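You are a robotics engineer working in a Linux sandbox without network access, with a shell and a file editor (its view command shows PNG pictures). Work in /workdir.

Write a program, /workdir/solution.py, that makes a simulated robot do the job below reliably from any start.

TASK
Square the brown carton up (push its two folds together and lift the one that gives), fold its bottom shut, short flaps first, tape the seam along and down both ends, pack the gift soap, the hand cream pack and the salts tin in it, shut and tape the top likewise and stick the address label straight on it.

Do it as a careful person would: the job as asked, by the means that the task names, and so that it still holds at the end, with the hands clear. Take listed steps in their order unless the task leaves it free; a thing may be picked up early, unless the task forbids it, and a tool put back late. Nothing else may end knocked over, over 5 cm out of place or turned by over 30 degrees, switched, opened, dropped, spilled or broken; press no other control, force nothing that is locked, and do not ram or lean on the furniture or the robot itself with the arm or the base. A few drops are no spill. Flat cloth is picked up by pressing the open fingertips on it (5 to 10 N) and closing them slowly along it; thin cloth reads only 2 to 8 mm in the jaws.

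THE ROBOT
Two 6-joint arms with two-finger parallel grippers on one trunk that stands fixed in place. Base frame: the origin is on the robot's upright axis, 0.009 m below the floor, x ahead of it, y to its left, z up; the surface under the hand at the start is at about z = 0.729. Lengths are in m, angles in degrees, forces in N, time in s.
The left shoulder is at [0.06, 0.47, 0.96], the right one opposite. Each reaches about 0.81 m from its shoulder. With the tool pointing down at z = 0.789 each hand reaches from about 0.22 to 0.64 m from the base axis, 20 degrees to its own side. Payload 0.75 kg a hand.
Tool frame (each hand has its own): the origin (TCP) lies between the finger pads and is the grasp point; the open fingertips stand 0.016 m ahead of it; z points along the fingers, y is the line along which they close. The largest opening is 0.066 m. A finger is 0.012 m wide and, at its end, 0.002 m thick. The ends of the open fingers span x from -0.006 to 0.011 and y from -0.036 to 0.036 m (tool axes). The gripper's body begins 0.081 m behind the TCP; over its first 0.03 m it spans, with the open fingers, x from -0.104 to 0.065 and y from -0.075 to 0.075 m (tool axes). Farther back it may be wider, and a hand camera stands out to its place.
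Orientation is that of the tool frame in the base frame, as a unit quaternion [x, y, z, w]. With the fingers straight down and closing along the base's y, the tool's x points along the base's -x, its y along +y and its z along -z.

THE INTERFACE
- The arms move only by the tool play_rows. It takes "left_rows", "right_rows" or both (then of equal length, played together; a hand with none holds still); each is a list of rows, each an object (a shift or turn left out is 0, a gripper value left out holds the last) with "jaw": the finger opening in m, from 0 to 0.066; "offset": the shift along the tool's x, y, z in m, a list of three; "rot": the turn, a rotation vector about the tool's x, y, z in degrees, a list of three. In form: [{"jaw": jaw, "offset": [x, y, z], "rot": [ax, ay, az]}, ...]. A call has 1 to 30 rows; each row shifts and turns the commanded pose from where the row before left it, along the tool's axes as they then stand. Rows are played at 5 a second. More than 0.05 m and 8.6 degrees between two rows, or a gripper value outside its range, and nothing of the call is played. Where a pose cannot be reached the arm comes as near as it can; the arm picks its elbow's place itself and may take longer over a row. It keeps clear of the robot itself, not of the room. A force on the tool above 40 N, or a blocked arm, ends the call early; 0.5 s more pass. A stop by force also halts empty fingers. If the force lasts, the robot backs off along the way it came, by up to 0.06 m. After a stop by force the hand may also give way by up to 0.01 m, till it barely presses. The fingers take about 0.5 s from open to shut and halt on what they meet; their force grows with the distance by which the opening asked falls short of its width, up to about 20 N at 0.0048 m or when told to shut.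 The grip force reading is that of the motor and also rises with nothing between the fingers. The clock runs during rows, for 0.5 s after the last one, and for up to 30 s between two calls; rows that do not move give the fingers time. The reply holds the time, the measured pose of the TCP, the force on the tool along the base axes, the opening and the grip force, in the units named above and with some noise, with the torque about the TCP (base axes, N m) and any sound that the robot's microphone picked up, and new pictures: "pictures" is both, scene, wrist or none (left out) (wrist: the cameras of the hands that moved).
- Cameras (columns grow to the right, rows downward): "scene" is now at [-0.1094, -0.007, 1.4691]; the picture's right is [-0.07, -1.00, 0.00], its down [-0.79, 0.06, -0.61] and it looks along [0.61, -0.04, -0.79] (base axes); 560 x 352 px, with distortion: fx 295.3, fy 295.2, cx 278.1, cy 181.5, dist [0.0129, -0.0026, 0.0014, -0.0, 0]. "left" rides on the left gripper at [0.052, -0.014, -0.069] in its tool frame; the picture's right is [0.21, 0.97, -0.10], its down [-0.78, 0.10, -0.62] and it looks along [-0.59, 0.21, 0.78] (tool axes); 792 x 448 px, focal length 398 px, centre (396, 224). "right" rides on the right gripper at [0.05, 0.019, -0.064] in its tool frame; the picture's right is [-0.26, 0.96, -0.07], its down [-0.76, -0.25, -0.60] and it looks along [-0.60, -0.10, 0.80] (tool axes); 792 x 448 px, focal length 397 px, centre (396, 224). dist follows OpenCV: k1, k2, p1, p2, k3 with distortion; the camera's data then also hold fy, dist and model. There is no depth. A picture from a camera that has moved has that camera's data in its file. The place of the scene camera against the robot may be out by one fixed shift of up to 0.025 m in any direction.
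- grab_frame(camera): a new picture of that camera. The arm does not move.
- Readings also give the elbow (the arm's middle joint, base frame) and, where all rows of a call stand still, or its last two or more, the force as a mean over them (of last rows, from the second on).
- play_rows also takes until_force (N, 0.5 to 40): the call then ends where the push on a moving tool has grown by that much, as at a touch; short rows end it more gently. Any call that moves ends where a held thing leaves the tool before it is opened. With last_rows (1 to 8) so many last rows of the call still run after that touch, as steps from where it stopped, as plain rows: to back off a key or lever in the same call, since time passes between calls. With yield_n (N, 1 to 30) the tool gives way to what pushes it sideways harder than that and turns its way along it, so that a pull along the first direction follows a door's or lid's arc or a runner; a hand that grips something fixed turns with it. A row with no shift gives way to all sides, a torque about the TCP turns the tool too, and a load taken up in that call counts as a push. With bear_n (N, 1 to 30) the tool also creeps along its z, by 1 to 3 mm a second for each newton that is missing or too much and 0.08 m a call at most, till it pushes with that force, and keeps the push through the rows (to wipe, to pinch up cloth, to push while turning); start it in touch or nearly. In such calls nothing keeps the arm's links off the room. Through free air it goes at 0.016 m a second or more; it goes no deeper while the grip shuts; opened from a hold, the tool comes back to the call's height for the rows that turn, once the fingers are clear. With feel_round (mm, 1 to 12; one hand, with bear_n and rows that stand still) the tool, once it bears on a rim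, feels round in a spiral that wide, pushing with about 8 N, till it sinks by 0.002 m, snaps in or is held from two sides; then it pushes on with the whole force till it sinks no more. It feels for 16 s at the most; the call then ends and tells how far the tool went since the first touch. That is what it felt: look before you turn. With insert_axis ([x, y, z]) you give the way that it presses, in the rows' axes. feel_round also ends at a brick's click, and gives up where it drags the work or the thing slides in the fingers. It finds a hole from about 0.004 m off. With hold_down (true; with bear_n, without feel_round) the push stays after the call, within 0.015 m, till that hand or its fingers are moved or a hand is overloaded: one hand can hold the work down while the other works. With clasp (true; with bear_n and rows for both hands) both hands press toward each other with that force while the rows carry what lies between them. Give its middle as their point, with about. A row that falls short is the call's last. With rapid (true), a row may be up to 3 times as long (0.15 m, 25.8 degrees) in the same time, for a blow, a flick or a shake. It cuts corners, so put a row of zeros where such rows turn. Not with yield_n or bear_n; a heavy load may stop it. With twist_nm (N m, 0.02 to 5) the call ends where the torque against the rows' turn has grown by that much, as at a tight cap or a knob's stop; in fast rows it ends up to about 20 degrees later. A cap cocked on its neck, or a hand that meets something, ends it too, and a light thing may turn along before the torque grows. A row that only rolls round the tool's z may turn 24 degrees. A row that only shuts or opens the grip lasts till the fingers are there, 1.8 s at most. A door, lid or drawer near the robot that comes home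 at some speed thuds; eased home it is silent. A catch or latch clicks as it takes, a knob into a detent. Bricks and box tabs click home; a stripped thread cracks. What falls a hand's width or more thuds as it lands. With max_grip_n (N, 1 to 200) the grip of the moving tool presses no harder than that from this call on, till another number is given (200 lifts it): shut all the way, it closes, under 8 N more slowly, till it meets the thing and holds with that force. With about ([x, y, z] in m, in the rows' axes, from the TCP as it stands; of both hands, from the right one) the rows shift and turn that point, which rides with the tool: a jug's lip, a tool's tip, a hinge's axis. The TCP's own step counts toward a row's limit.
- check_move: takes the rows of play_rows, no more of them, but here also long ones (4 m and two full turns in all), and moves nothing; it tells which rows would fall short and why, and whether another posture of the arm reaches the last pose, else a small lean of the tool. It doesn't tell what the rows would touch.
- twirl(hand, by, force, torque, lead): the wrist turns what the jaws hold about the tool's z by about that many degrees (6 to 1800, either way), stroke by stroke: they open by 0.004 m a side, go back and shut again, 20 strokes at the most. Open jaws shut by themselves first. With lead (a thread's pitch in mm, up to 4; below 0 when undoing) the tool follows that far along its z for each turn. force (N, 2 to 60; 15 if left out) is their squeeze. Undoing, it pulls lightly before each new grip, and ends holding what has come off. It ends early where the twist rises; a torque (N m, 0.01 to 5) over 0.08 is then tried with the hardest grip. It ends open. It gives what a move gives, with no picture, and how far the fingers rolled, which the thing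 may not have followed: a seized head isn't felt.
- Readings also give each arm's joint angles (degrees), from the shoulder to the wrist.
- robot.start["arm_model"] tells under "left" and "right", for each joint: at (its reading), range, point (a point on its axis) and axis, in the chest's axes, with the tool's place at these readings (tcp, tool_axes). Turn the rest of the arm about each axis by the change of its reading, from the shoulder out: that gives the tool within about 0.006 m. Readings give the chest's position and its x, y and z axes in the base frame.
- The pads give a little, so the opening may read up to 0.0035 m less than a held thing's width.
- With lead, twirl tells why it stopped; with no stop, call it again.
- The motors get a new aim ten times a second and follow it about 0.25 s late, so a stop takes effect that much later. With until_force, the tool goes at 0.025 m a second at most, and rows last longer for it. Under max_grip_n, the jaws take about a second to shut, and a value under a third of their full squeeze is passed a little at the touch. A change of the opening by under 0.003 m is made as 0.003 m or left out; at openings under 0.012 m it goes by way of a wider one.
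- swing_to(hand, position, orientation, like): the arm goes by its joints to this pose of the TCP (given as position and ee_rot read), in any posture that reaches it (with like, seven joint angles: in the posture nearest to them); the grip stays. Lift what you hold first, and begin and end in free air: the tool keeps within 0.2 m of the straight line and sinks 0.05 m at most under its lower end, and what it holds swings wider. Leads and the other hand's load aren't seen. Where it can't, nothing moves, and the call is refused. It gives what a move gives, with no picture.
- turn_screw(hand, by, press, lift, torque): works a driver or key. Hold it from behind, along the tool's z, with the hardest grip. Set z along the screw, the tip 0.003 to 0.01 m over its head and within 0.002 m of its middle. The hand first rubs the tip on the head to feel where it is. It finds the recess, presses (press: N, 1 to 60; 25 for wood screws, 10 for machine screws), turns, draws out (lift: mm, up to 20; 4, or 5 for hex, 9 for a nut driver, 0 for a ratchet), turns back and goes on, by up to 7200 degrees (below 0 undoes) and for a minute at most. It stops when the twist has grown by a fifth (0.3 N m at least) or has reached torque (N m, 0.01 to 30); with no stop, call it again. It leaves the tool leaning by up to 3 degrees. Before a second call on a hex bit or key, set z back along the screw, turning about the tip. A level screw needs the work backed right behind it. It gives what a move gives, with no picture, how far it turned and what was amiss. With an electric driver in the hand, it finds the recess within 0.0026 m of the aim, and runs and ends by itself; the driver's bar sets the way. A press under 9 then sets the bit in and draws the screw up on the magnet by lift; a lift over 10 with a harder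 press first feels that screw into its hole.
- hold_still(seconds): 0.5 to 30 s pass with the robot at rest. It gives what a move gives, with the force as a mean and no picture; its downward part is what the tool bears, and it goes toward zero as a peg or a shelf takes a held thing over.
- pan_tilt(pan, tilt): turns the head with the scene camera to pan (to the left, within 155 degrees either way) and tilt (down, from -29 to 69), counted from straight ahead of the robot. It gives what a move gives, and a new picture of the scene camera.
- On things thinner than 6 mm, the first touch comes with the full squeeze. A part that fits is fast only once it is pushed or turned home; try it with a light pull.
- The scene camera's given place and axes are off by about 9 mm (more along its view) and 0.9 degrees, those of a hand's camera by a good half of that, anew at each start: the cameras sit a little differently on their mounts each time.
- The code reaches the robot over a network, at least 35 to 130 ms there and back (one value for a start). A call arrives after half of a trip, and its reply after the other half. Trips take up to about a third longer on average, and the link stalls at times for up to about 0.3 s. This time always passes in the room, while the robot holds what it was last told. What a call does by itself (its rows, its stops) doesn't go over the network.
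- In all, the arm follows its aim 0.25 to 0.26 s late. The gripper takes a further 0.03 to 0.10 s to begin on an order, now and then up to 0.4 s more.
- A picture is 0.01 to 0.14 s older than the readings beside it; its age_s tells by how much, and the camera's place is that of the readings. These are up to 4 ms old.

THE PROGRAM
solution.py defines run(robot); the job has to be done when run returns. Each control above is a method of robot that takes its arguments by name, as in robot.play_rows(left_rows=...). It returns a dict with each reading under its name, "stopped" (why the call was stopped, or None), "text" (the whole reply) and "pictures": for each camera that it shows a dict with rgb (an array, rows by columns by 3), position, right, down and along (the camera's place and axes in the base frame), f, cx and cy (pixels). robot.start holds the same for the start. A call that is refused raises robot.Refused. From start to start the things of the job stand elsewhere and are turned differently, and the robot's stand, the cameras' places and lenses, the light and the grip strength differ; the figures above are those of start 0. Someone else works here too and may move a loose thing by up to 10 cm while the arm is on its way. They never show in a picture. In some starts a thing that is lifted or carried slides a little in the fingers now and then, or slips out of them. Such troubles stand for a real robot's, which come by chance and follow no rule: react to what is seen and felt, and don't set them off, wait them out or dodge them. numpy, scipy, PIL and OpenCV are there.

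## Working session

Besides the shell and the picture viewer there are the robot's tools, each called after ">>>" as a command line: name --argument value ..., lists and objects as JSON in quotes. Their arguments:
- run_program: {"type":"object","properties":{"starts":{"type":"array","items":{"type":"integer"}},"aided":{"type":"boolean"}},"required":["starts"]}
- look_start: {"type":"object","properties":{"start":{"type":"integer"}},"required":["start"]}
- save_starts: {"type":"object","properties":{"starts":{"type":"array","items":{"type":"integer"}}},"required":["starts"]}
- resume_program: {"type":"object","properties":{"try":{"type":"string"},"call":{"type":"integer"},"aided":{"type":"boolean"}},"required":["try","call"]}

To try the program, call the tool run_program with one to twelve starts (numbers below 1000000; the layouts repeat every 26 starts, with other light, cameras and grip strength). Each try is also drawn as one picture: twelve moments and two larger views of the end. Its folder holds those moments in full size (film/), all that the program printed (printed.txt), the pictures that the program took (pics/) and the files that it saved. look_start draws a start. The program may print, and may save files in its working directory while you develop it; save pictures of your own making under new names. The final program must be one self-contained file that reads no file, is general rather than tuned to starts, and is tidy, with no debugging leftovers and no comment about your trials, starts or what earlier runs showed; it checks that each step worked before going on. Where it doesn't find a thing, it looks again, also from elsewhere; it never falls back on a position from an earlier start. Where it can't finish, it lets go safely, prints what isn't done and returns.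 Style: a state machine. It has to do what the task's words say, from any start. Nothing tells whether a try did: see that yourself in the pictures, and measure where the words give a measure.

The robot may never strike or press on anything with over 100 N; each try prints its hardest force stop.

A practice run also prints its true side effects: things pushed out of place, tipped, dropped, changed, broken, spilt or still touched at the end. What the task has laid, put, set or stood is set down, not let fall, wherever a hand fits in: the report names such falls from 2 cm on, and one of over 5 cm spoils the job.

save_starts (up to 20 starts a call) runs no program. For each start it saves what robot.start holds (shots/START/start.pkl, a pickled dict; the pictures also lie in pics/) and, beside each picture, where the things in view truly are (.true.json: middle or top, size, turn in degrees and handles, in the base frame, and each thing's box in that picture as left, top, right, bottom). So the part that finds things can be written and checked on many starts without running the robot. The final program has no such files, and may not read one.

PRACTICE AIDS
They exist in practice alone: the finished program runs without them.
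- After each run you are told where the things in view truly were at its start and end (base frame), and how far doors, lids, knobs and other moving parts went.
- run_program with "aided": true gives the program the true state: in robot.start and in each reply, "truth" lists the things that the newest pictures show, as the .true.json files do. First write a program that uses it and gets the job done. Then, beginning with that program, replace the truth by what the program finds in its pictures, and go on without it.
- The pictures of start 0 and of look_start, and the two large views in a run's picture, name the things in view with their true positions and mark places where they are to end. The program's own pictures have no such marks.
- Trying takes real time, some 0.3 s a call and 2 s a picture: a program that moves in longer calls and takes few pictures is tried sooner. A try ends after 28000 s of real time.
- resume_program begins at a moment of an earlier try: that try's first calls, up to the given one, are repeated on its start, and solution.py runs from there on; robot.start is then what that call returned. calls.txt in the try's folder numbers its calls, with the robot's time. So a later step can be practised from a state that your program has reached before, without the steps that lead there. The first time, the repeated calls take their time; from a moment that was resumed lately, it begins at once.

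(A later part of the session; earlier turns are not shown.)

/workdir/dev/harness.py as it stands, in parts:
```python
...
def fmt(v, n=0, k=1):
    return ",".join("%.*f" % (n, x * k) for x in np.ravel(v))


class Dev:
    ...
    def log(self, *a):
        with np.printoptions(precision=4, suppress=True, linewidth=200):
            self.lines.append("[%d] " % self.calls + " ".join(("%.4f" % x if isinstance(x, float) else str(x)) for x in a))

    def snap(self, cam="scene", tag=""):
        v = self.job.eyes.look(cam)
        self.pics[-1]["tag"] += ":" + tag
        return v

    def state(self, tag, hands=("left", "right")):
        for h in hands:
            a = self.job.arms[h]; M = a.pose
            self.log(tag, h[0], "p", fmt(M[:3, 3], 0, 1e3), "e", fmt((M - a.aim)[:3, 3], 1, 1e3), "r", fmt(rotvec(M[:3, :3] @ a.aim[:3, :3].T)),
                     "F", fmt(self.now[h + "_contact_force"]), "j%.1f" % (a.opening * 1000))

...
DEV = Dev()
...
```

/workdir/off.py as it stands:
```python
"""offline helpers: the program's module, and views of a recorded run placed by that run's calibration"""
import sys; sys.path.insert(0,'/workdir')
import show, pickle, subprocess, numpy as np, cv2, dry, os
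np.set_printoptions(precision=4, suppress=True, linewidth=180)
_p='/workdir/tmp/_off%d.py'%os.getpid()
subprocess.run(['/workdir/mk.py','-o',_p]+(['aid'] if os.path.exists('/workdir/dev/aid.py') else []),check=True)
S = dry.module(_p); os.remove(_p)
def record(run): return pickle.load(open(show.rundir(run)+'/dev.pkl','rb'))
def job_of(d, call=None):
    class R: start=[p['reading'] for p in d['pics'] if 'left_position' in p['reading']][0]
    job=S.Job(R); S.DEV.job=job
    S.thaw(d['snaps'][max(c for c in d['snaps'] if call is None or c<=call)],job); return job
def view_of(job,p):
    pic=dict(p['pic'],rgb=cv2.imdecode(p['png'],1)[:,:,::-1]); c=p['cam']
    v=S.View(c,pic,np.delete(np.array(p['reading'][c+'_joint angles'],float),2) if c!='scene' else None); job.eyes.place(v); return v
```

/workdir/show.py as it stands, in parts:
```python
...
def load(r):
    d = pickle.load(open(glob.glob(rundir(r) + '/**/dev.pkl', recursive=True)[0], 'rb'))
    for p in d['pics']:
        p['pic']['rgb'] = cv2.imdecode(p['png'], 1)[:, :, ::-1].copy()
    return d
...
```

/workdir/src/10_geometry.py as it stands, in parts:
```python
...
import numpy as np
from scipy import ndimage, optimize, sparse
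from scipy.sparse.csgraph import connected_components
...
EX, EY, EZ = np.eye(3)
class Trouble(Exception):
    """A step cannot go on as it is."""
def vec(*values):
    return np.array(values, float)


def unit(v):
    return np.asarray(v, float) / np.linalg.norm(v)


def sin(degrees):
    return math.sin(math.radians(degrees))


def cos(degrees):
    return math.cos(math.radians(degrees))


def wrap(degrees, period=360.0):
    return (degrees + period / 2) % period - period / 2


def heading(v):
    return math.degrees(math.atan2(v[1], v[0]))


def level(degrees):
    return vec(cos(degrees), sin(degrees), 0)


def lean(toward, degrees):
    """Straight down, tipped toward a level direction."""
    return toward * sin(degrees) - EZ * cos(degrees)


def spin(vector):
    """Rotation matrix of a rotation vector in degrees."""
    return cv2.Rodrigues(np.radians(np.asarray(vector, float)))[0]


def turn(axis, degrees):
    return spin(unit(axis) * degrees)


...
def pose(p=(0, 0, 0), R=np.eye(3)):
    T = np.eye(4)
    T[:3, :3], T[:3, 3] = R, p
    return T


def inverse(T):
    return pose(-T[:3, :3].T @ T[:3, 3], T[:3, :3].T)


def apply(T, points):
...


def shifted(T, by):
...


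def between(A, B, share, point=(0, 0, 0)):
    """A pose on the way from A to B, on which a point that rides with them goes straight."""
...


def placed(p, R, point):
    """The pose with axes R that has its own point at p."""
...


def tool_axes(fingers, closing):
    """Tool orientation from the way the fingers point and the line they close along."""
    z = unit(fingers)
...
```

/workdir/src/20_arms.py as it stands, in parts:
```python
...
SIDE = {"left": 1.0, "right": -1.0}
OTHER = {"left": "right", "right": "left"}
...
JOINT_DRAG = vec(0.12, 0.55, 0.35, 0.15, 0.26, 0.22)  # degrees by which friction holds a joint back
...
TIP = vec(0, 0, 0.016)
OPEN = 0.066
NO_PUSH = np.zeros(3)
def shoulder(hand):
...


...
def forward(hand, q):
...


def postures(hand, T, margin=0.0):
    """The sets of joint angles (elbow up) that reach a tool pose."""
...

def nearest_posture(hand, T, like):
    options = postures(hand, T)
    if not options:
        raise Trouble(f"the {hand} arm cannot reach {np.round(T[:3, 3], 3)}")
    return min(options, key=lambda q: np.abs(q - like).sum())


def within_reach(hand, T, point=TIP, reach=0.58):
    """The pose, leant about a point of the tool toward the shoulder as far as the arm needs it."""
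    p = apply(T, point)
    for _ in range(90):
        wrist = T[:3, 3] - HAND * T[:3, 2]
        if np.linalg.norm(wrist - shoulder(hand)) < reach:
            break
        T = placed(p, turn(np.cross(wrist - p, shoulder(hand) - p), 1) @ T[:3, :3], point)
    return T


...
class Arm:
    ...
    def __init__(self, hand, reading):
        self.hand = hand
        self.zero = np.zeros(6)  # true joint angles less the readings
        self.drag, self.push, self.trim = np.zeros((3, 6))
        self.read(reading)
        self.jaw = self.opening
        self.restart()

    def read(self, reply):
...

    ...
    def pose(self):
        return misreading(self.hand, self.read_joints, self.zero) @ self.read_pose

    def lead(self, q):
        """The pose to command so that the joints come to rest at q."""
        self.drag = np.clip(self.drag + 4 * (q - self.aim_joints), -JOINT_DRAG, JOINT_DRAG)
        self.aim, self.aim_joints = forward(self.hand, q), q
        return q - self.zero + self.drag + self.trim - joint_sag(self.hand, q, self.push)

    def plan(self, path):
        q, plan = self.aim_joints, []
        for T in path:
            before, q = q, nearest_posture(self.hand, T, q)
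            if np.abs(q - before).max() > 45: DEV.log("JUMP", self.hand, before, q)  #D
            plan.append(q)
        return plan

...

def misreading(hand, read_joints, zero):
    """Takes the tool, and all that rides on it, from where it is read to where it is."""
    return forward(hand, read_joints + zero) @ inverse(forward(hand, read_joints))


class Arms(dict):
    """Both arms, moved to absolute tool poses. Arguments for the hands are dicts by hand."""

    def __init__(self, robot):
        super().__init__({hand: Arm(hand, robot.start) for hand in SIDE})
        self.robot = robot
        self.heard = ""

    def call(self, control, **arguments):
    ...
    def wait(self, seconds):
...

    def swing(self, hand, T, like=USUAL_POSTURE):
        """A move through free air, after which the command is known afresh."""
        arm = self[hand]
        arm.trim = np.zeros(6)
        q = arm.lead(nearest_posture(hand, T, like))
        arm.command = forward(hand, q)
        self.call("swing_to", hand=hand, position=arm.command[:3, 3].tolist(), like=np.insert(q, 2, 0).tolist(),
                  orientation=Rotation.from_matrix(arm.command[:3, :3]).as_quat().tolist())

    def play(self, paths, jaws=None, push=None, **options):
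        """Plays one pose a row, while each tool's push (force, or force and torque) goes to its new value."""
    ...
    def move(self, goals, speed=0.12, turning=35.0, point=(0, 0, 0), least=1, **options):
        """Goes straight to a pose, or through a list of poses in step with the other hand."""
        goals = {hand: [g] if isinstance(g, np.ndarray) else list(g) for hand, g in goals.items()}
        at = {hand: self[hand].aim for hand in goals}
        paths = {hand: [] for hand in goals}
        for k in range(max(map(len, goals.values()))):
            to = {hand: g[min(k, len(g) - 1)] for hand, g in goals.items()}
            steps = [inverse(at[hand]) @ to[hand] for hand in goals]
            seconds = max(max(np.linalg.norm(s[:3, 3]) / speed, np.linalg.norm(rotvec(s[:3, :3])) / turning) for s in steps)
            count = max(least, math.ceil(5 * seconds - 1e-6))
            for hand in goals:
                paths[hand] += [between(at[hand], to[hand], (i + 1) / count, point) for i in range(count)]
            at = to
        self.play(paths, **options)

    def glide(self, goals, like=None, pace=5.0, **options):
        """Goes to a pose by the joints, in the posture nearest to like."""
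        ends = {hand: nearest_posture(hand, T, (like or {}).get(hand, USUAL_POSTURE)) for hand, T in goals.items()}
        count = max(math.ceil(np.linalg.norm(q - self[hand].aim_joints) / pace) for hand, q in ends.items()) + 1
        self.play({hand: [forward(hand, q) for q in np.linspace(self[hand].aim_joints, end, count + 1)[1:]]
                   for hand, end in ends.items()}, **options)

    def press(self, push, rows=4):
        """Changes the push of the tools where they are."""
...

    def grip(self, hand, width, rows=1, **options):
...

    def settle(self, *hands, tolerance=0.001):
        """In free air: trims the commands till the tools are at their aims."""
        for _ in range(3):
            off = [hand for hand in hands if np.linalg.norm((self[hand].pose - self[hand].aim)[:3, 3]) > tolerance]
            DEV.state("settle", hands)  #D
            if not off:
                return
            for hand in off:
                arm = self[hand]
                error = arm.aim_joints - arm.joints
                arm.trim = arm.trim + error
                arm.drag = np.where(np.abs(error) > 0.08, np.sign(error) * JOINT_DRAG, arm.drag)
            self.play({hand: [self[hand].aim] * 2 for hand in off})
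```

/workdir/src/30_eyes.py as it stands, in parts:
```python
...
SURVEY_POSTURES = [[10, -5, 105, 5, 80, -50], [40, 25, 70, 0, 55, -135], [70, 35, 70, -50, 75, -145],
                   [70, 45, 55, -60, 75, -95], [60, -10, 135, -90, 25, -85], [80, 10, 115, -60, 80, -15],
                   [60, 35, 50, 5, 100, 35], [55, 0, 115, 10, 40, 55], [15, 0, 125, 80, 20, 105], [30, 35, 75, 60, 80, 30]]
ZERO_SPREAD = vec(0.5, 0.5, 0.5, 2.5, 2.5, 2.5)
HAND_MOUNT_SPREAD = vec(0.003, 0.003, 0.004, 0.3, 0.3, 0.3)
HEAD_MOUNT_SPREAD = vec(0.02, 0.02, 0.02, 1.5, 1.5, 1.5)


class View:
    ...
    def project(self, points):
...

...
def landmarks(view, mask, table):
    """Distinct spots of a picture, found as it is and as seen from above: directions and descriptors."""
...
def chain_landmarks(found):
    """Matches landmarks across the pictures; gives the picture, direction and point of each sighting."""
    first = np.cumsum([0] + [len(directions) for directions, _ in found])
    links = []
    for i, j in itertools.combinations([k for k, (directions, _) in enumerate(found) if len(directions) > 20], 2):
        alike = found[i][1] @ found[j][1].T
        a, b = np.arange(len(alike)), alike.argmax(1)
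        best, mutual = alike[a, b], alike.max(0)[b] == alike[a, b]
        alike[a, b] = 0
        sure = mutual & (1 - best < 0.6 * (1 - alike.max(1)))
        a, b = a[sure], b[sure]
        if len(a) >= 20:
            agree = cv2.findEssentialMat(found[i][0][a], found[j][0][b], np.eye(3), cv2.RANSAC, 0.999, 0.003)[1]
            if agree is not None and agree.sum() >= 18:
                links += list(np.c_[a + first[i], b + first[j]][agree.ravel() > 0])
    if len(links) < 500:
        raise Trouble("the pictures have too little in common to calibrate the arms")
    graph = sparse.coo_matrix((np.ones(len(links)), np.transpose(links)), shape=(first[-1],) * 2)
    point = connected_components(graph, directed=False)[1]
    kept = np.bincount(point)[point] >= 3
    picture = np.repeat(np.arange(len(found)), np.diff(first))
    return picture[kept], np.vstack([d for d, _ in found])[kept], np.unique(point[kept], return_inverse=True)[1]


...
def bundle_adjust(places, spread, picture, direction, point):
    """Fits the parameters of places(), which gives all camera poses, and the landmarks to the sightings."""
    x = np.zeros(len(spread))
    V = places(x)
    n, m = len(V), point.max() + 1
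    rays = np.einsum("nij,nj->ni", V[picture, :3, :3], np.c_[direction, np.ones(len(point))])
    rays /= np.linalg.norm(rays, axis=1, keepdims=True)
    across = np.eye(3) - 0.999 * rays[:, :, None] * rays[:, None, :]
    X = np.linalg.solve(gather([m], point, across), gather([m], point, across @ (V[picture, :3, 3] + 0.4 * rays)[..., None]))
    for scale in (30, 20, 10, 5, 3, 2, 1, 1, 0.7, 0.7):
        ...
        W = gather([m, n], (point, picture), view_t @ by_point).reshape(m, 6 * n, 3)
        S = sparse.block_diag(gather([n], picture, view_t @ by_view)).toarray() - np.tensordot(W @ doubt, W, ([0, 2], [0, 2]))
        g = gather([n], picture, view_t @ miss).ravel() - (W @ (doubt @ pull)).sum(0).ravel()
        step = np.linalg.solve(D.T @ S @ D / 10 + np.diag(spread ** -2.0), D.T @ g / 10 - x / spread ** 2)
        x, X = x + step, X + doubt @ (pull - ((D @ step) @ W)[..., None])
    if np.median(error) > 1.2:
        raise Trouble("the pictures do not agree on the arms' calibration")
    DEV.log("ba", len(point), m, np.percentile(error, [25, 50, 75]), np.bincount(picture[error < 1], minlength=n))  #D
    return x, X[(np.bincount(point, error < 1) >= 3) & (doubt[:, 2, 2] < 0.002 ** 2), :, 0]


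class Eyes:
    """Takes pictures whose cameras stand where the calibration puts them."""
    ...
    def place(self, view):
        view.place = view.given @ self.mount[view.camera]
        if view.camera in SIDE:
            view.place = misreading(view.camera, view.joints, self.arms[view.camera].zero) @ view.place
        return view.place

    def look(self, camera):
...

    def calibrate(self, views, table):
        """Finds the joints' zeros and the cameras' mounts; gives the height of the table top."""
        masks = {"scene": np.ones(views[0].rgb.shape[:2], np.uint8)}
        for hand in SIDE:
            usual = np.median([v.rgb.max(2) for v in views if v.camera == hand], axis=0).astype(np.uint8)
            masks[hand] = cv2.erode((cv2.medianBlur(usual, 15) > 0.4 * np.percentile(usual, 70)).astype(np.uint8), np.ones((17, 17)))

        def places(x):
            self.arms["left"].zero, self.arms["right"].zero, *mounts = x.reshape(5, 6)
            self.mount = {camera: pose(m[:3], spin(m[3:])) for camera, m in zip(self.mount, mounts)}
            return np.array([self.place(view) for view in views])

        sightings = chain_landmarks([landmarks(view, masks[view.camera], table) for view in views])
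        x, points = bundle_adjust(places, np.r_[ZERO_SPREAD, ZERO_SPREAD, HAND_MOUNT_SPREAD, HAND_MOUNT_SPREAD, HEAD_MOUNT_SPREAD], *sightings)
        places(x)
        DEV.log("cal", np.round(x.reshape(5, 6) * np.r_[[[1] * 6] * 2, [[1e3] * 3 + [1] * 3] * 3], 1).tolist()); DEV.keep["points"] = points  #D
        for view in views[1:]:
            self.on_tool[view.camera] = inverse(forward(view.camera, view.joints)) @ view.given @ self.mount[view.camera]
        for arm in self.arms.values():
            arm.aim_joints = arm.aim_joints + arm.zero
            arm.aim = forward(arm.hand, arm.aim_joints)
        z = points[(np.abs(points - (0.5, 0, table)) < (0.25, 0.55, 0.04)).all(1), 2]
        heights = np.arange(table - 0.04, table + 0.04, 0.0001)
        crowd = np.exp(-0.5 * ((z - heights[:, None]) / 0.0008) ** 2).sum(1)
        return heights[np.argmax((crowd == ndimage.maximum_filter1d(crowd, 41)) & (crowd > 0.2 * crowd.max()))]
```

```bash
cd /workdir && python3 - <<'E'
s=open('src/20_arms.py').read()
s=s.replace('''        self.zero = np.zeros(6)  # true joint angles less the readings
''','''        self.zero = np.zeros(6)  # true joint angles less the readings
        self.base = np.eye(4)  # how the whole arm leans about its shoulder
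''')
s=s.replace('''        return misreading(self.hand, self.read_joints, self.zero) @ self.read_pose
''','''        return self.misreading(self.read_joints) @ self.read_pose

    def reach(self, q):
        return self.base @ forward(self.hand, q)

    def posture(self, T, like):
        options = postures(self.hand, inverse(self.base) @ T)
        if not options:
            raise Trouble(f"the {self.hand} arm cannot reach {np.round(T[:3, 3], 3)}")
        return min(options, key=lambda q: np.abs(q - like).sum())

    def misreading(self, read_joints):
        """Takes the tool, and all that rides on it, from where it is read to where it is."""
        return self.reach(read_joints + self.zero) @ inverse(forward(self.hand, read_joints))
''')
s=s.replace('self.aim, self.aim_joints = forward(self.hand, q), q','self.aim, self.aim_joints = self.reach(q), q')
s=s.replace('"""The pose to command so that the joints come to rest at q."""','"""The joint angles to command so that the joints come to rest at q."""')
s=s.replace('q, nearest_posture(self.hand, T, q)','q, self.posture(T, q)').replace('arm.lead(nearest_posture(hand, T, like))','arm.lead(arm.posture(T, like))')
s=s.replace('nearest_posture(hand, T, (like or {})','self[hand].posture(T, (like or {})').replace('{hand: [forward(hand, q) for q in np','{hand: [self[hand].reach(q) for q in np')
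a=s.index('def misreading(hand'); b=s.index('class Arms'); s=s[:a]+s[b:]
a=s.index('def nearest_posture'); b=s.index('def within_reach'); s=s[:a]+s[b:]
a=s.index('    def settle')
s=s[:a]+'''    def settle(self, *hands, tolerance=0.0015):
        """In free air: trims the commands till the tools are at their aims."""
        for _ in range(3):
            off = [self[hand] for hand in hands if np.linalg.norm((self[hand].pose - self[hand].aim)[:3, 3]) > tolerance]
            if not off:
                break
            for arm in off:
                error = arm.aim_joints - arm.joints
                turned = (error * arm.drag < 0) & (np.abs(error) > 0.1)
                arm.trim = arm.trim + np.where(error * arm.drag > 0, error, 0)
                arm.drag = np.where(turned, 0.8 * np.sign(error) * JOINT_DRAG, arm.drag)
            self.play({arm.hand: [arm.aim] * 2 for arm in off})
        DEV.state("settle", hands)  #D


'''
s=s.replace('''        ends = {hand: self[hand].posture''','''        for hand in goals:
            self[hand].trim = np.zeros(6)
        ends = {hand: self[hand].posture''')
open('src/20_arms.py','w').write(s)

s=open('src/30_eyes.py').read()
s=s.replace('misreading(view.camera, view.joints, self.arms[view.camera].zero)','self.arms[view.camera].misreading(view.joints)')
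s=s.replace('''ZERO_SPREAD = vec(0.5, 0.5, 0.5, 2.5, 2.5, 2.5)
HAND_MOUNT_SPREAD = vec(0.003, 0.003, 0.004, 0.3, 0.3, 0.3)
HEAD_MOUNT_SPREAD = vec(0.02, 0.02, 0.02, 1.5, 1.5, 1.5)
''','''# How far the joints' zeros, a hand camera's mount and the arm's lean, and the scene camera's mount, may be out.
ARM_SPREAD = vec(0.5, 0.5, 0.5, 2.5, 2.5, 2.5, 0.003, 0.003, 0.005, 0.3, 0.3, 0.3, 0.2, 0.2)
HEAD_SPREAD = vec(0.008, 0.008, 0.012, 0.8, 0.8, 0.8)
''')
s=s.replace('''gives the picture, direction and point of each sighting."""''','''gives each sighting's picture, direction, point and descriptor."""''')
s=s.replace('''    return picture[kept], np.vstack([d for d, _ in found])[kept], np.unique(point[kept], return_inverse=True)[1]
''','''    directions, looks = map(np.vstack, zip(*found))
    return picture[kept], directions[kept], np.unique(point[kept], return_inverse=True)[1], looks[kept]
''')
s=s.replace('''    return x, X[(np.bincount(point, error < 1) >= 3) & (doubt[:, 2, 2] < 0.002 ** 2), :, 0]
''','''    return x, X[point, :, 0], (error < 1.5) & (np.trace(doubt, axis1=1, axis2=2) < 0.004 ** 2)[point]
''')
s=s.replace('''    """Fits the parameters of places(), which gives all camera poses, and the landmarks to the sightings."""''','''    """Fits the landmarks and the parameters of places(), which gives all camera poses, to the sightings.

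    Gives the parameters, and for each sighting its landmark's place and whether that is sound."""''')
a=s.index('    def calibrate(self, views')
s=s[:a]+'''    def calibrate(self, views, scene, table):
        """Finds the joints' zeros, the arms' lean and the cameras' mounts from pictures of the table."""
        arms, masks = self.arms, {}
        for hand in SIDE:
            usual = np.median([v.rgb.max(2) for v in views if v.camera == hand], axis=0).astype(np.uint8)
            masks[hand] = cv2.erode((cv2.medianBlur(usual, 15) > 0.4 * np.percentile(usual, 70)).astype(np.uint8), np.ones((17, 17)))

        def places(x):
            for hand, own in zip(SIDE, x.reshape(2, -1)):
                arms[hand].zero, self.mount[hand] = own[:6], pose(own[6:9], spin(own[9:12]))
                arms[hand].base = placed(shoulder(hand), spin([*own[12:], 0]), shoulder(hand))
            return np.array([self.place(view) for view in views])

        *sightings, looks = chain_landmarks([landmarks(view, masks[view.camera], table) for view in views])
        x, points, sound = bundle_adjust(places, np.tile(ARM_SPREAD, 2), *sightings)
        places(x)
        DEV.log("cal", *[fmt(v * np.r_[[1] * 6, [1e3] * 3, [1] * 5], 1) for v in x.reshape(2, -1)]); DEV.keep["points"] = np.unique(points[sound], axis=0)  #D
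        for view in views:
            self.on_tool[view.camera] = inverse(arms[view.camera].reach(view.joints + arms[view.camera].zero)) @ view.place
        for arm in arms.values():
            arm.aim_joints = arm.aim_joints + arm.zero
            arm.aim = arm.reach(arm.aim_joints)
        self.calibrate_scene(scene, table, points[sound], looks[sound])

    def calibrate_scene(self, view, table, points, looks):
        directions, own = landmarks(view, np.ones(view.rgb.shape[:2], np.uint8), table)
        pixels = directions * np.diag(view.lens)[:2] + view.lens[:2, 2]
        alike, x = own @ looks.T, np.zeros(6)

        def misfit(x):
            self.mount["scene"] = pose(x[:3], spin(x[3:]))
            self.place(view)
            miss = view.project(points[b]) - pixels[a]
            return np.r_[(miss / np.sqrt(1 + (miss ** 2).sum(1, keepdims=True) * (3 / window) ** 2)).ravel(), x / HEAD_SPREAD]

        for window in (25, 10, 5, 3):
            near = alike * (spatial.distance.cdist(pixels, view.project(points)) < window)
            a = np.flatnonzero(near.max(1) > 0.88)
            b = near.argmax(1)[a]
            x = optimize.least_squares(misfit, x, x_scale=HEAD_SPREAD).x
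        misfit(x)
        DEV.log("scene", len(a), fmt(x * np.r_[[1e3] * 3, 1, 1, 1], 1), np.percentile(np.linalg.norm(view.project(points[b]) - pixels[a], axis=1), [25, 50, 75]))  #D


'''
open('src/30_eyes.py','w').write(s)
s=open('src/10_geometry.py').read().replace('optimize, sparse','optimize, sparse, spatial'); open('src/10_geometry.py','w').write(s)
E
cat > tmp/cal1.py <<'E'
import sys,time; sys.path.insert(0,'/workdir')
from off import *
for s in sys.argv[1:]:
    d=record(s); job=job_of(d,1); views=[view_of(job,p) for p in d['pics'] if p['call']>3 and p['tag']=='calibrate']; z0=d['pics'][-1]['truth']['tape board']['foot_top_z'][0]
    t=time.process_time(); job.eyes.calibrate(views[1:21],views[0],0.725); P=S.DEV.keep['points']; h=(P[:,2]-z0)*1e3
    print(s,'%.1f'%np.median(h[(h>9)&(h<21)]),S.DEV.lines[-1],'%.0f s'%(time.process_time()-t))
E
python3 tmp/cal1.py 47:19 47:5 47:12 47:22
```

```text
47:19 13.6 [0] scene 54 2.3,-2.9,-6.6,0.4,0.4,0.1 [0.6805 0.94   2.086 ] 27 s
47:5 15.1 [0] scene 74 2.3,-3.7,-6.5,0.2,0.0,0.2 [0.4388 0.8192 1.5267] 26 s
47:12 13.7 [0] scene 136 4.4,-1.2,-14.6,0.3,0.2,-0.4 [0.4416 0.7506 1.2482] 20 s
47:22 17.5 [0] scene 75 4.8,-11.4,-9.2,1.8,0.3,0.8 [0.4045 0.7024 1.3661] 21 s
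```

```bash
cd /workdir && sed -i 's/0.3, 0.3, 0.3, 0.2, 0.2)/0.3, 0.3, 0.3, 0.5, 0.5)/' src/30_eyes.py && cat > src/40_things.py <<'E'
# ---------------------------------------------------------------- the things

LONG, SHORT, TALL, FLAP, CARD = 0.22, 0.15, 0.101, 0.075, 0.0035
FAR, LEFT, NEAR, RIGHT = range(4)
LOWER, UPPER = range(2)
GOODS = ("gift soap", "hand cream pack", "salts tin")
ROLLER, ROLLER_RADIUS = vec(0.141, -0.050, 0), 0.0123  # in the gun's frame: x to its nose, y toward the roll


class Carton:
    """The carton's walls and flaps. Its x runs along the long walls and its z along the tube."""

    def __init__(self, place, angle):
        self.place, self.angle = place, angle
        self.flaps = np.zeros((2, 4))  # how far each is folded in, by end and side

    @property
    def middle(self):
        return self.place[:3, 3]

    def corners(self):
        """The creases between the walls, half way along the tube; side k runs from corner k to the next."""
        across = SHORT / 2 * level(180 - self.angle)
        return apply(self.place, [a * LONG / 2 * EX + b * across for a, b in ((1, -1), (1, 1), (-1, 1), (-1, -1))])

    def hinge(self, side, end=UPPER):
        """The frame of a flap's hinge: x inward, z out of the tube."""
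        a, b = self.corners()[[side, (side + 1) % 4]]
        inward, out = unit(np.cross(self.place[:3, 2], b - a)), self.place[:3, 2] * (2 * end - 1)
        height = TALL / 2 - CARD * (side in (NEAR, FAR))
        return pose((a + b) / 2 + height * out, np.column_stack([inward, np.cross(out, inward), out]))

    def top(self):
        """The frame of the shut upper face."""
        return self.place @ pose((0, 0, TALL / 2 + CARD / 2))


E
cat > src/60_job.py <<'E'
# ---------------------------------------------------------------- the job

WORK_PLACE = vec(0.39, -0.02, 0)
SHORT_FLAP_YAW, TAPING_YAW = -60.0, -22.0
WALL_GRASP = pose((0, -SHORT / 2 - CARD / 2, 0.047), tool_axes(-EZ, EY))
GUN_GRASP = pose((-0.036, -0.018, -0.006), tool_axes(lean(EX, 42), -EY))
GUN_WEIGHT = 3.5
OUTER, INNER = 1, -1
FOLDING_PATH = ((0.0, 0.058, 2), (0.015, 0.056, 6), (0.03, 0.05, 6), (0.045, 0.037, 4), (0.055, 0.015, 1), (0.055, -0.003, 0))


def rest_pose(hand):
    return pose((0.3, 0.55 * SIDE[hand], 1.05), tool_axes(-EZ, EY))


def fingertip(hand, which):
    """The tip of an open hand's finger that is farther from (OUTER) or nearer to (INNER) the other hand."""
    return TIP + which * SIDE[hand] * OPEN / 2 * EY


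def facing(hand, inward, slant):
    return tool_axes(lean(inward, slant), -SIDE[hand] * inward)


def at_flap(hand, hinge, finger, inward, up, along=0.0, slant=28.0):
    """A fingertip at a place given in the frame of a flap's hinge, with the hand leaning away from the carton."""
    T = hinge @ placed(vec(inward, along, up), facing(hand, EX, slant), fingertip(hand, finger))
    return within_reach(hand, T, fingertip(hand, finger))


class Job:
    """The state machine: each state is a method that does one step, checks it and names the next state."""

    def __init__(self, robot):
        self.arms = Arms(robot)
        self.eyes = Eyes(self.arms)
        self.table = 0.725
        self.carton = None
        self.packed = []
        self.state = "calibrate"

    # ------------------------------------------------------------ moves that several states use

    def watching(self, hand, target, distance=0.3, height=0.32):
        """A pose beside and above a point, from which the hand's camera sees it over the fingers."""
        toward = unit((target - vec(0.25, 0.47 * SIDE[hand], 0)) * (1, 1, 0))
        p = vec(*(target - distance * toward)[:2], self.table + height)
        slant = math.degrees(math.atan2(distance + 0.06, p[2] + 0.05 - target[2])) - 45
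        return pose(p, tool_axes(lean(toward, slant), np.cross(EZ, toward)))

    def stand_back(self, *hands):
        self.arms.glide({hand: self.watching(hand, self.carton.middle) for hand in hands or SIDE}, pace=6.0)

    def calibrate(self):
        for hand in SIDE:
            self.arms.swing(hand, rest_pose(hand))
        self.arms.call("pan_tilt", pan=0, tilt=50)
        scene, views = self.eyes.look("scene"), []
        for hand in SIDE:
            for q in SURVEY_POSTURES:
                self.arms.swing(hand, forward(hand, q), like=q)
                self.arms.wait(0.5)
                views.append(self.eyes.look(hand))
            self.arms.swing(hand, rest_pose(hand))
        self.eyes.calibrate(views, scene, self.table)
        self.survey(views, scene)
        return "make_room"

    # ------------------------------------------------------------ squaring the carton up

    def make_room(self):
        """Slides the flat carton till a finger fits beside each fold."""
        arms = self.arms
        self.stand_back()
        carton = self.see_carton("left", "right")
        left_fold, _, right_fold, _ = carton.corners()
        along = carton.place[:3, 0]
        left_gap, right_gap = self.see_gaps()
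        shift = min(0.035 - right_gap, (left_gap - right_gap) / 2 + 0.003) if right_gap < 0.03 else min(0, max(left_gap - 0.03, 0.03 - right_gap))
        DEV.log("gaps", left_gap, right_gap, shift)  #D
        if abs(shift) > 0.005:
            down = placed(vec(*(right_fold + 0.13 * along)[:2], self.table + 0.011), facing("right", along, 0), TIP)
            arms.glide({"right": within_reach("right", shifted(down, 0.08 * EZ))})
            down = within_reach("right", down)
            arms.move({"right": down}, speed=0.06)
            arms.press({"right": -6 * EZ})
            arms.move({"right": shifted(down, (shift + 0.003 * np.sign(shift)) * along)}, speed=0.02)
            arms.move({"right": shifted(arms["right"].aim, 0.08 * EZ)}, push={"right": NO_PUSH})
        return "square_up"

    def square_up(self):
        arms = self.arms
        self.stand_back()
        carton = self.see_carton("left", "right")
        left_fold = vec(*carton.corners()[0, :2], self.table)
        along = carton.place[:3, 0]
        travel = np.clip(left_fold[1] - LONG / 2 + 0.03, 0.07, 0.125)
        floor = {hand: 0.0 for hand in SIDE}

        def left(angle, out, up, slant):
            back = out - travel * min(1.0, 1 - cos(angle))
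            return placed(left_fold + (back + 0.003) * along + (up + floor["left"]) * EZ, facing("left", -along, slant), TIP)

        def right(angle, out, up, slant):
            back = LONG + SHORT * cos(angle) + travel * min(1.0, 1 - cos(angle)) + out
            p = left_fold - back * along + (SHORT * sin(angle) + up + floor["right"]) * EZ
            return within_reach("right", placed(p, facing("right", along, slant), fingertip("right", OUTER)), fingertip("right", OUTER), 0.59)

        arms.glide({"left": left(0, 0.006, 0.08, 13), "right": right(0, 0.007, 0.09, 22)}, jaws={"left": 0.0})
        arms.move({"left": left(0, 0.006, 0.015, 13), "right": right(0, 0.007, 0.02, 22)}, speed=0.06)
        arms.settle("left", "right")
        arms.move({"left": left(0, 0.006, -0.002, 13), "right": right(0, 0.007, -0.002, 22)}, speed=0.02, push={hand: -4 * EZ for hand in SIDE})
        floor = {"left": apply(arms["left"].pose, TIP)[2] - self.table, "right": apply(arms["right"].pose, fingertip("right", OUTER))[2] - self.table}
        DEV.log("floor", floor["left"], floor["right"])  #D
        arms.move({"left": left(0, 0.006, 0.001, 13), "right": right(0, 0.007, 0.004, 22)}, least=3, push={hand: NO_PUSH for hand in SIDE})
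        arms.move({"left": left(0, 0, 0.001, 13), "right": right(0, 0, 0.004, 22)}, speed=0.02)
        arms.press({"left": -14 * along - 2 * EZ, "right": 14 * along}, rows=8)
        DEV.st("pushed"); DEV.state("")  #D
        for angle, out, up, slant, left_up, left_slant, push in (
                (4, 0, 0.004, 22, 0.001, 13, 14), (10, 0, 0.004, 22, 0.001, 13, 12), (20, 0, 0.002, 22, 0.001, 13, 8),
                (30, 0, 0.0, 22, 0.001, 13, 5), (45, 0, -0.004, 18, 0.001, 15, 3), (60, 0.002, -0.007, 8, 0.001, 22, 2),
                (75, 0.004, -0.008, -5, 0.004, 30, 2), (85, 0.005, -0.008, -11, 0.015, 36, 2), (95, 0.005, -0.008, -13, 0.025, 44, 2)):
            arms.move({"left": left(angle, 0, left_up, left_slant), "right": right(angle, out, up, slant)}, speed=0.04,
                      push={"left": -push * along, "right": push * along})
            DEV.st("a%d" % angle); DEV.state("", ["right"])  #D
        arms.press({"right": along - 6 * EZ})
        arms.move({"left": [left(95, 0.03, 0.06, 44), left(95, 0.16, 0.2, 30)]}, push={"left": NO_PUSH})
        DEV.st("alone")  #D
        arms.move({"right": [right(angle, 0.005, -0.008, -13) for angle in (105, 115, 125, 135)]}, speed=0.04)
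        DEV.st("over"); DEV.state("", ["right"])  #D
        arms.wait(14)
        arms.move({"right": [right(angle, 0.008, 0, -10) for angle in (120, 105, 90, 75)] + [right(75, 0.01, 0.1, 10)]}, speed=0.05, push={"right": NO_PUSH})
        arms.grip("left", OPEN)
        DEV.st("free")  #D
        return "stand_up"

    def stand_up(self):
        arms = self.arms
        self.stand_back()
        carton = self.see_carton("left", "right")
        roof = pose(carton.corners()[1:3].mean(0), carton.place[:3, :3])

        def at(tilt, back):
            return roof @ pose((0, CARD / 2, -0.047 - back), turn(EX, tilt) @ tool_axes(EZ, -EY))

        arms.glide({"right": shifted(at(30, 0.11), 0.08 * EZ)})
        arms.move({"right": [at(30, 0.11), at(22, 0.06), at(10, 0.025), at(2, -0.002)]}, speed=0.06)
        arms.play({"right": [at(0, 0)] * 5}, jaws={"right": 0.0})
        DEV.st("pinch"); DEV.state("", ["right"])  #D
        lying = at(0, 0) @ inverse(WALL_GRASP)
        standing = pose(WORK_PLACE + (self.table + FLAP + TALL / 2 + 0.001) * EZ, turn(EZ, SHORT_FLAP_YAW))
        way = [shifted(between(lying, standing, t), (0.05 - 0.03 * t + 0.05 * sin(180 * t)) * EZ) for t in np.linspace(0, 1, 9)]
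        arms.move({"right": [K @ WALL_GRASP for K in way]}, speed=0.08, turning=30, push={"right": EZ})
        arms.move({"right": standing @ WALL_GRASP}, speed=0.03, push={"right": NO_PUSH})
        self.carton = Carton(standing, 180 - carton.angle)
        self.leave_wall()
        DEV.st("stands")  #D
        return "fold_short_flaps"

    def leave_wall(self):
        self.arms.grip("right", 0.04, rows=2)
        self.arms.move({"right": within_reach("right", shifted(self.arms["right"].aim, 0.13 * EZ))}, speed=0.08, jaws={"right": OPEN})

    def set_carton(self, yaw, place=WORK_PLACE):
        """Looks at the open carton, and moves it by its right wall if it stands awry."""
        arms = self.arms
        for _ in range(3):
            self.stand_back()
            carton = self.see_carton("left", "right")
            goal = pose(place + carton.middle[2] * EZ, turn(EZ, yaw))
            if np.linalg.norm(goal[:3, 3] - carton.middle) < 0.02 and abs(wrap(heading(carton.place[:, 0]) - yaw)) < 6:
                return carton
            grasp = shifted(carton.place @ WALL_GRASP, SHORT / 2 * cos(carton.angle) * carton.place[:3, 0])
            arms.glide({"right": within_reach("right", shifted(grasp, 0.13 * EZ))})
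            arms.move({"right": grasp}, speed=0.07)
            arms.grip("right", 0.0, rows=2)
            end = goal @ inverse(carton.place) @ grasp
            arms.move({"right": [shifted(grasp, 0.004 * EZ), shifted(end, 0.004 * EZ), end]}, speed=0.05, turning=20)
            carton.place = goal
            self.leave_wall()
            DEV.st("set")  #D
        raise Trouble("the carton does not stay where it is put")

    # ------------------------------------------------------------ folding an end shut

    def fold(self, hand, hinge, finger, path, along=0.0):
        """Pushes a flap over while the other hand backs the carton up."""
        other, inward = OTHER[hand], hinge[:3, 0]
        for r, up, push in path:
            self.arms.move({hand: at_flap(hand, hinge, finger, r, up, along), other: self.arms[other].aim}, speed=0.03,
                           push={hand: push * inward, other: -push * inward})
        DEV.st("folded")  #D

    def fold_pair(self, hinges, along=0.0):
        """Folds two opposite flaps in; each hand ends with one fingertip on its flap and one beside the wall."""
        arms = self.arms
        left, right = (lambda *place, hand=hand: at_flap(hand, hinges[hand], *place, along) for hand in SIDE)
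        arms.glide({"left": left(OUTER, -0.02, 0.11), "right": right(OUTER, -0.02, 0.11)})
        arms.move({"left": left(OUTER, -0.015, 0.058), "right": [right(OUTER, -0.02, 0.05), right(OUTER, -0.012, -0.005), right(OUTER, -0.004, -0.005)]}, speed=0.06)
        DEV.st("ready")  #D
        self.fold("left", hinges["left"], OUTER, FOLDING_PATH, along)
        arms.move({"left": [left(OUTER, 0.045, 0.03), left(OUTER, 0.0, 0.04), left(INNER, 0.045, 0.055), left(INNER, 0.05, 0.02), left(INNER, 0.055, -0.003)],
                   "right": [right(OUTER, -0.006, -0.005)] * 5}, speed=0.06)
        arms.move({"right": [right(OUTER, -0.02, 0.0), right(OUTER, -0.025, 0.08), right(INNER, -0.02, 0.11), right(INNER, -0.015, 0.058)]}, speed=0.08)
        DEV.st("caged")  #D
        self.fold("right", hinges["right"], INNER, FOLDING_PATH, along)

    def fold_short_flaps(self):
        arms = self.arms
        carton = self.set_carton(SHORT_FLAP_YAW)
        hinges = {"left": carton.hinge(NEAR), "right": carton.hinge(FAR)}
        self.fold_pair(hinges)
        deep = ((0.05, -0.02), (0.045, -0.035), (0.04, -0.045), (0.033, -0.055))[:2 if self.packed else 4]
        arms.move({hand: [at_flap(hand, hinges[hand], INNER, *place) for place in deep] for hand in SIDE}, speed=0.04)
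        DEV.st("over")  #D
        arms.wait(10)
        arms.move({hand: [at_flap(hand, hinges[hand], INNER, *place) for place in ((0.05, -0.02), (0.04, 0.05), (0.02, 0.14))] for hand in SIDE}, speed=0.08)
        DEV.st("shorts")  #D
        return "fold_long_flaps"

    def fold_long_flaps(self):
        arms = self.arms
        carton = self.set_carton(TAPING_YAW)
        hinges = {"left": carton.hinge(LEFT), "right": carton.hinge(RIGHT)}
        self.fold_pair(hinges, -0.02)
        return "hold_shut"
E
cat > dev/aid.py <<'E'


# ---------------- truth in place of perception
def tr(name):
    return DEV.truth.get(name) or DEV.truth.get("brown carton " + name)


def true_carton(like, truth=None, fresh=None):
    truth = truth or DEV.truth; fresh = {k: truth[k] for k in (fresh or DEV.fresh)}
    if sum("wall" in k for k in fresh) == 0: fresh = truth
    g = lambda n: fresh.get("brown carton " + n)
    a = np.mean([180 - g(n)["now"] if n == "back wall" else g(n)["now"] for n in ("left wall", "right wall", "back wall") if g(n)])
    M = Carton(np.eye(4), a); c = M.corners(); P, Q = [], []
    for side, (n, corner) in enumerate((("left", 1), ("back", 2), ("right", 3), ("front", None))):
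        w = g(n + " wall") or (fresh.get("brown carton") if n == "front" else None)
        if w:
            P.append((c[side] + c[(side + 1) % 4]) / 2 - CARD / 2 * M.hinge(side)[:3, 0]); Q.append(w["centre"])
            if corner:
                for e in (-0.1, 0.1):
                    P.append(c[corner] + e * EZ); Q.append(np.array(w["pivot"]) - e * np.array(w["axis"]))
    P, Q = np.array(P), np.array(Q); R = Rotation.align_vectors(Q - Q.mean(0), P - P.mean(0))[0].as_matrix()
    M.place = pose(Q.mean(0) - R @ P.mean(0), R)
    options = [Carton(M.place @ pose(R=F), b) for F, b in ((np.eye(3), a), (turn(EZ, 180), a), (turn(EX, 180), 180 - a), (turn(EY, 180), 180 - a))]
    C = max(options, key=lambda C: np.trace(C.place[:3, :3].T @ like.place[:3, :3])) if like else options[0]
    for side, n in enumerate(("left", "back", "right", "front")):
        for end, e in enumerate(("bottom", "top")):
            f = truth.get("brown carton %s %s flap" % (n, e))
            if f:
                k = min(itertools.product(range(2), range(4)), key=lambda k: np.linalg.norm((C.hinge(k[1], k[0]) - M.hinge(side, end))[:3, 3]))
                C.flaps[k] = f["now"]
    return C


def describe(C):
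    z = C.place[:3, 2]; tilt = math.degrees(math.acos(min(1, np.abs(C.place[2, :3]).max())))
    return "at %s yaw %.0f tilt %.0f a=%.1f FLNR %s" % (fmt(C.middle, 0, 1e3), heading(C.place[:, 0]), tilt, C.angle, fmt(C.flaps[UPPER]))


def st(tag):
    DEV.snap("scene", tag)
    DEV.log(tag, describe(true_carton(DEV.job.carton)))


DEV.st = st


class Aid:
    def survey(self, views, scene):
        self.table = tr("tape board")["foot_top_z"][0]
        h = DEV.keep["points"][:, 2] - self.table
        self.bias = (np.median(h[(h > 0.009) & (h < 0.021)]) - 0.0125) * EZ
        self.table += self.bias[2]
        DEV.snap("scene")
        self.carton = true_carton(None)

    def see_carton(self, *hands):
        for h in hands: self.eyes.look(h)
        self.eyes.look("scene")
        self.carton = true_carton(self.carton)
        self.carton.place = shifted(self.carton.place, self.bias)
        DEV.log("seen", describe(self.carton))
        return self.carton

    def see_gaps(self):
        def dist(p, t):
            q = turn(EZ, -t["yaw"]) @ (p - t["centre"]); return np.linalg.norm(np.maximum(np.abs(q[:2]) - np.array(t["size"][:2]) / 2, 0))
        c = self.carton.corners()
        return dist(c[0], tr("order tray")), dist(c[2], tr("tape board"))


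for _k, _v in vars(Aid).items():
    if not _k.startswith("_") and not hasattr(Job, _k): setattr(Job, _k, _v)
E
cat > dev/nocal.py <<'E'
def _cal(self):
    self.table = 0.727; self.bias = 0 * EZ
    import json, glob
    for f in glob.glob('/workdir/shots/19/pics/*.true.json'):
        d = json.load(open(f)); DEV.truth.update({t['name']: t for t in (d if isinstance(d, list) else d.get('things', d))})
    self.carton = true_carton(None); return "make_room"
Job.calibrate = _cal; DEV.st = lambda t: 0; Job.see_gaps = lambda s: (0.05, 0.01)
def _see(self, *h):
    if self.state == "stand_up": self.carton = Carton(pose((0.42, -0.03, 0.805), self.carton.place[:3, :3]), 90)
    return self.carton
Job.see_carton = _see
E
./mk.py --dry -s hold_shut aid nocal
```

```text
dry: 83 calls calibrate make_room square_up stand_up fold_short_flaps fold_long_flaps hold_shut
```

```bash
cd /workdir && ./mk.py -s hold_shut aid
```

```text
(no output)
```

>>> run_program --starts '[10,22]' --aided true

```text
start 10: the program ran to its end; ended at 134 s after 105 calls; force stops 1, the hardest at 40 N; side effects: parcel soap is still touched; picture: runs/048_start10/film.png
truly, at the start (base frame, m): brown carton middle [0.465, 0.023, 0.726], turned -103.0 degrees; gift soap middle [0.503, 0.253, 0.746], turned -4.0 degrees; brown carton inside top [0.421, 0.033, 0.803], turned -103.0 degrees; hand cream pack middle [0.469, 0.315, 0.745], turned -165.0 degrees; salts tin middle [0.455, 0.402, 0.753], turned -43.0 degrees; address label middle [0.472, -0.461, 0.808], turned -104.0 degrees; brown carton back bottom flap middle [0.344, -0.103, 0.735], turned to 0.0 degrees (shut 90.0, open 0.0); brown carton left bottom flap middle [0.39, 0.077, 0.733], turned to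 0.0 degrees (shut 90.0, open 0.0); brown carton back wall middle [0.43, -0.123, 0.735], turned to 178.0 degrees (shut 90.0, open 0.0); order tray middle [0.492, 0.319, 0.73], turned 22.0 degrees; brown carton front bottom flap middle [0.378, 0.043, 0.726], turned to 0.0 degrees (shut 90.0, open 0.0); brown carton left wall middle [0.473, 0.057, 0.733], turned to 2.0 degrees (shut 90.0, open 0.0); brown carton back top flap middle [0.517, -0.143, 0.735], turned to 0.0 degrees (shut 90.0, open 0.0); brown carton left top flap middle [0.555, 0.038, 0.733], turned to 0.0 degrees (shut 90.0, open 0.0); brown carton front top flap middle [0.551, 0.003, 0.726], turned to 0.0 degrees (shut 90.0, open 0.0)
truly, at the end (base frame, m): brown carton middle [0.504, 0.04, 0.735], turned -100.0 degrees; gift soap middle [0.512, 0.258, 0.746], turned -2.0 degrees; brown carton inside top [0.461, 0.053, 0.812], turned -100.0 degrees; hand cream pack middle [0.469, 0.315, 0.745], turned -165.0 degrees; salts tin middle [0.455, 0.402, 0.753], turned -43.0 degrees; address label middle [0.472, -0.461, 0.808], turned -104.0 degrees; brown carton left wall middle [0.51, 0.075, 0.739], turned to 2.0 degrees (shut 90.0, open 0.0); brown carton left bottom flap middle [0.426, 0.089, 0.739], turned to 0.0 degrees (shut 90.0, open 0.0); brown carton left top flap middle [0.594, 0.061, 0.739], turned to -0.1 degrees (shut 90.0, open 0.0); brown carton back wall middle [0.48, -0.107, 0.756], turned to 178.0 degrees (shut 90.0, open 0.0); brown carton front bottom flap middle [0.416, 0.055, 0.735], turned to 0.0 degrees (shut 90.0, open 0.0); brown carton front top flap middle [0.592, 0.025, 0.735], turned to 0.5 degrees (shut 90.0, open 0.0); brown carton back top flap middle [0.567, -0.121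, 0.756], turned to 0.0 degrees (shut 90.0, open 0.0); brown carton back bottom flap middle [0.392, -0.092, 0.756], turned to -0.0 degrees (shut 90.0, open 0.0); order tray middle [0.492, 0.319, 0.73], turned 22.0 degrees; red tape gun middle [0.502, -0.319, 0.761], turned -14.0 degrees
truly, parts that move: brown carton back bottom flap turns from 90 (shut) to 0 (open) degrees: 0 at the start, 0 to 0 on the way, -0 at the end; brown carton left bottom flap turns from 90 (shut) to 0 (open) degrees: 0 at the start, 0 to 0 on the way, 0 at the end; brown carton back wall turns from 90 (shut) to 0 (open) degrees: 178 at the start, 178 to 178 on the way, 178 at the end; brown carton front bottom flap turns from 90 (shut) to 0 (open) degrees: 0 at the start, 0 to 0 on the way, 0 at the end; brown carton left wall turns from 90 (shut) to 0 (open) degrees: 2 at the start, 2 to 2 on the way, 2 at the end; brown carton back top flap turns from 90 (shut) to 0 (open) degrees: 0 at the start, 0 to 0 on the way, 0 at the end; brown carton left top flap turns from 90 (shut) to 0 (open) degrees: 0 at the start, -0.1 to 0 on the way, -0.1 at the end; brown carton front top flap turns from 90 (shut) to 0 (open) degrees: 0 at the start, 0 to 0.5 on the way, 0.5 at the end
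^^^^^^^^^^^^^^^^
              push={"left": -push * along, "right": push * along})
              ^^^^^^^^^^^^^^^^^^^^^^^^^^^^^^^^^^^^^^^^^^^^^^^^^^^^
  File "solution.py", line 308, in move
    self.play(paths, **options)
    ~~~~~~~~~^^^^^^^^^^^^^^^^^^
  File "solution.py", line 293, in play
    raise Trouble(stop)
<run_path>.Trouble: stopped in row 2 (right hand): the force on the tool passed its limit at 40 N (the readings are from after the stop); the commanded pose is now the measured one

start 22: the program ran to its end; ended at 121 s after 102 calls; force stops 0; side effects: parcel is still touched; parcel left is still touched; picture: runs/048_start22/film.png
truly, at the start (base frame, m): brown carton middle [0.456, 0.044, 0.714], turned -83.0 degrees; gift soap middle [0.354, 0.282, 0.734], turned -12.0 degrees; brown carton inside top [0.412, 0.039, 0.791], turned -83.0 degrees; hand cream pack middle [0.42, 0.352, 0.734], turned 159.0 degrees; salts tin middle [0.426, 0.411, 0.741], turned -12.0 degrees; address label middle [0.484, -0.452, 0.796], turned -85.0 degrees; brown carton back bottom flap middle [0.387, -0.116, 0.723], turned to 0.0 degrees (shut 90.0, open 0.0); brown carton front bottom flap middle [0.368, 0.033, 0.714], turned to 0.0 degrees (shut 90.0, open 0.0); brown carton left bottom flap middle [0.367, 0.068, 0.721], turned to 0.0 degrees (shut 90.0, open 0.0); carton leaflet middle [0.68, 0.347, 0.845], turned -87.0 degrees; order tray middle [0.41, 0.34, 0.718], turned -27.0 degrees; brown carton back wall middle [0.476, -0.104, 0.723], turned to 178.0 degrees (shut 90.0, open 0.0); brown carton left wall middle [0.452, 0.079, 0.721], turned to 2.0 degrees (shut 90.0, open 0.0); brown carton back top flap middle [0.564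, -0.093, 0.723], turned to 0.0 degrees (shut 90.0, open 0.0); brown carton front top flap middle [0.544, 0.056, 0.714], turned to 0.0 degrees (shut 90.0, open 0.0); red tape gun middle [0.465, -0.308, 0.749], turned 5.0 degrees
truly, at the end (base frame, m): brown carton middle [0.488, 0.02, 0.715], turned -80.0 degrees; gift soap middle [0.354, 0.282, 0.734], turned -12.0 degrees; brown carton inside top [0.445, 0.013, 0.792], turned -80.0 degrees; hand cream pack middle [0.42, 0.352, 0.734], turned 159.0 degrees; salts tin middle [0.426, 0.411, 0.741], turned -12.0 degrees; address label middle [0.484, -0.452, 0.796], turned -85.0 degrees; brown carton left wall middle [0.482, 0.055, 0.721], turned to 2.0 degrees (shut 90.0, open 0.0); brown carton left bottom flap middle [0.398, 0.04, 0.722], turned to 0.1 degrees (shut 90.0, open 0.0); brown carton left top flap middle [0.566, 0.07, 0.721], turned to -1.1 degrees (shut 90.0, open 0.0); brown carton back wall middle [0.514, -0.127, 0.724], turned to 178.0 degrees (shut 90.0, open 0.0); brown carton front bottom flap middle [0.401, 0.005, 0.716], turned to -0.1 degrees (shut 90.0, open 0.0); brown carton front top flap middle [0.576, 0.036, 0.715], turned to 1.0 degrees (shut 90.0, open 0.0); brown carton back bottom flap middle [0.427, -0.143, 0.725], turned to 0.0 degrees (shut 90.0, open 0.0); brown carton back top flap middle [0.602, -0.112, 0.724], turned to -0.3 degrees (shut 90.0, open 0.0); red tape gun middle [0.463, -0.34, 0.749], turned 3.0 degrees; order tray middle [0.41, 0.34, 0.718], turned -27.0 degrees
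truly, parts that move: brown carton back bottom flap turns from 90 (shut) to 0 (open) degrees: 0 at the start, 0 to 0.3 on the way, 0 at the end; brown carton front bottom flap turns from 90 (shut) to 0 (open) degrees: 0 at the start, -0.1 to 0 on the way, -0.1 at the end; brown carton left bottom flap turns from 90 (shut) to 0 (open) degrees: 0 at the start, 0 to 0.1 on the way, 0.1 at the end; brown carton back wall turns from 90 (shut) to 0 (open) degrees: 178 at the start, 178 to 178 on the way, 178 at the end; brown carton left wall turns from 90 (shut) to 0 (open) degrees: 2 at the start, 2 to 2 on the way, 2 at the end; brown carton back top flap turns from 90 (shut) to 0 (open) degrees: 0 at the start, -0.3 to 0 on the way, -0.3 at the end; brown carton front top flap turns from 90 (shut) to 0 (open) degrees: 0 at the start, 0 to 1.2 on the way, 1 at the end; brown carton left top flap turns from 90 (shut) to 0 (open) degrees: 0 at the start, -1.2 to 0 on the way, -1.1 at the end
^^^^^^^^^^^^^^^^^^^^^^^^^^^^^^^^^^^^^^^^^^^^^^^^^^^^^^
              push={"left": -push * along, "right": push * along})
              ^^^^^^^^^^^^^^^^^^^^^^^^^^^^^^^^^^^^^^^^^^^^^^^^^^^^
  File "solution.py", line 308, in move
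    self.play(paths, **options)
    ~~~~~~~~~^^^^^^^^^^^^^^^^^^
  File "solution.py", line 293, in play
    raise Trouble(stop)
<run_path>.Trouble: stopped in row 3 (right hand): the arm was blocked (hand on something outside); the commanded pose is now the measured one
```

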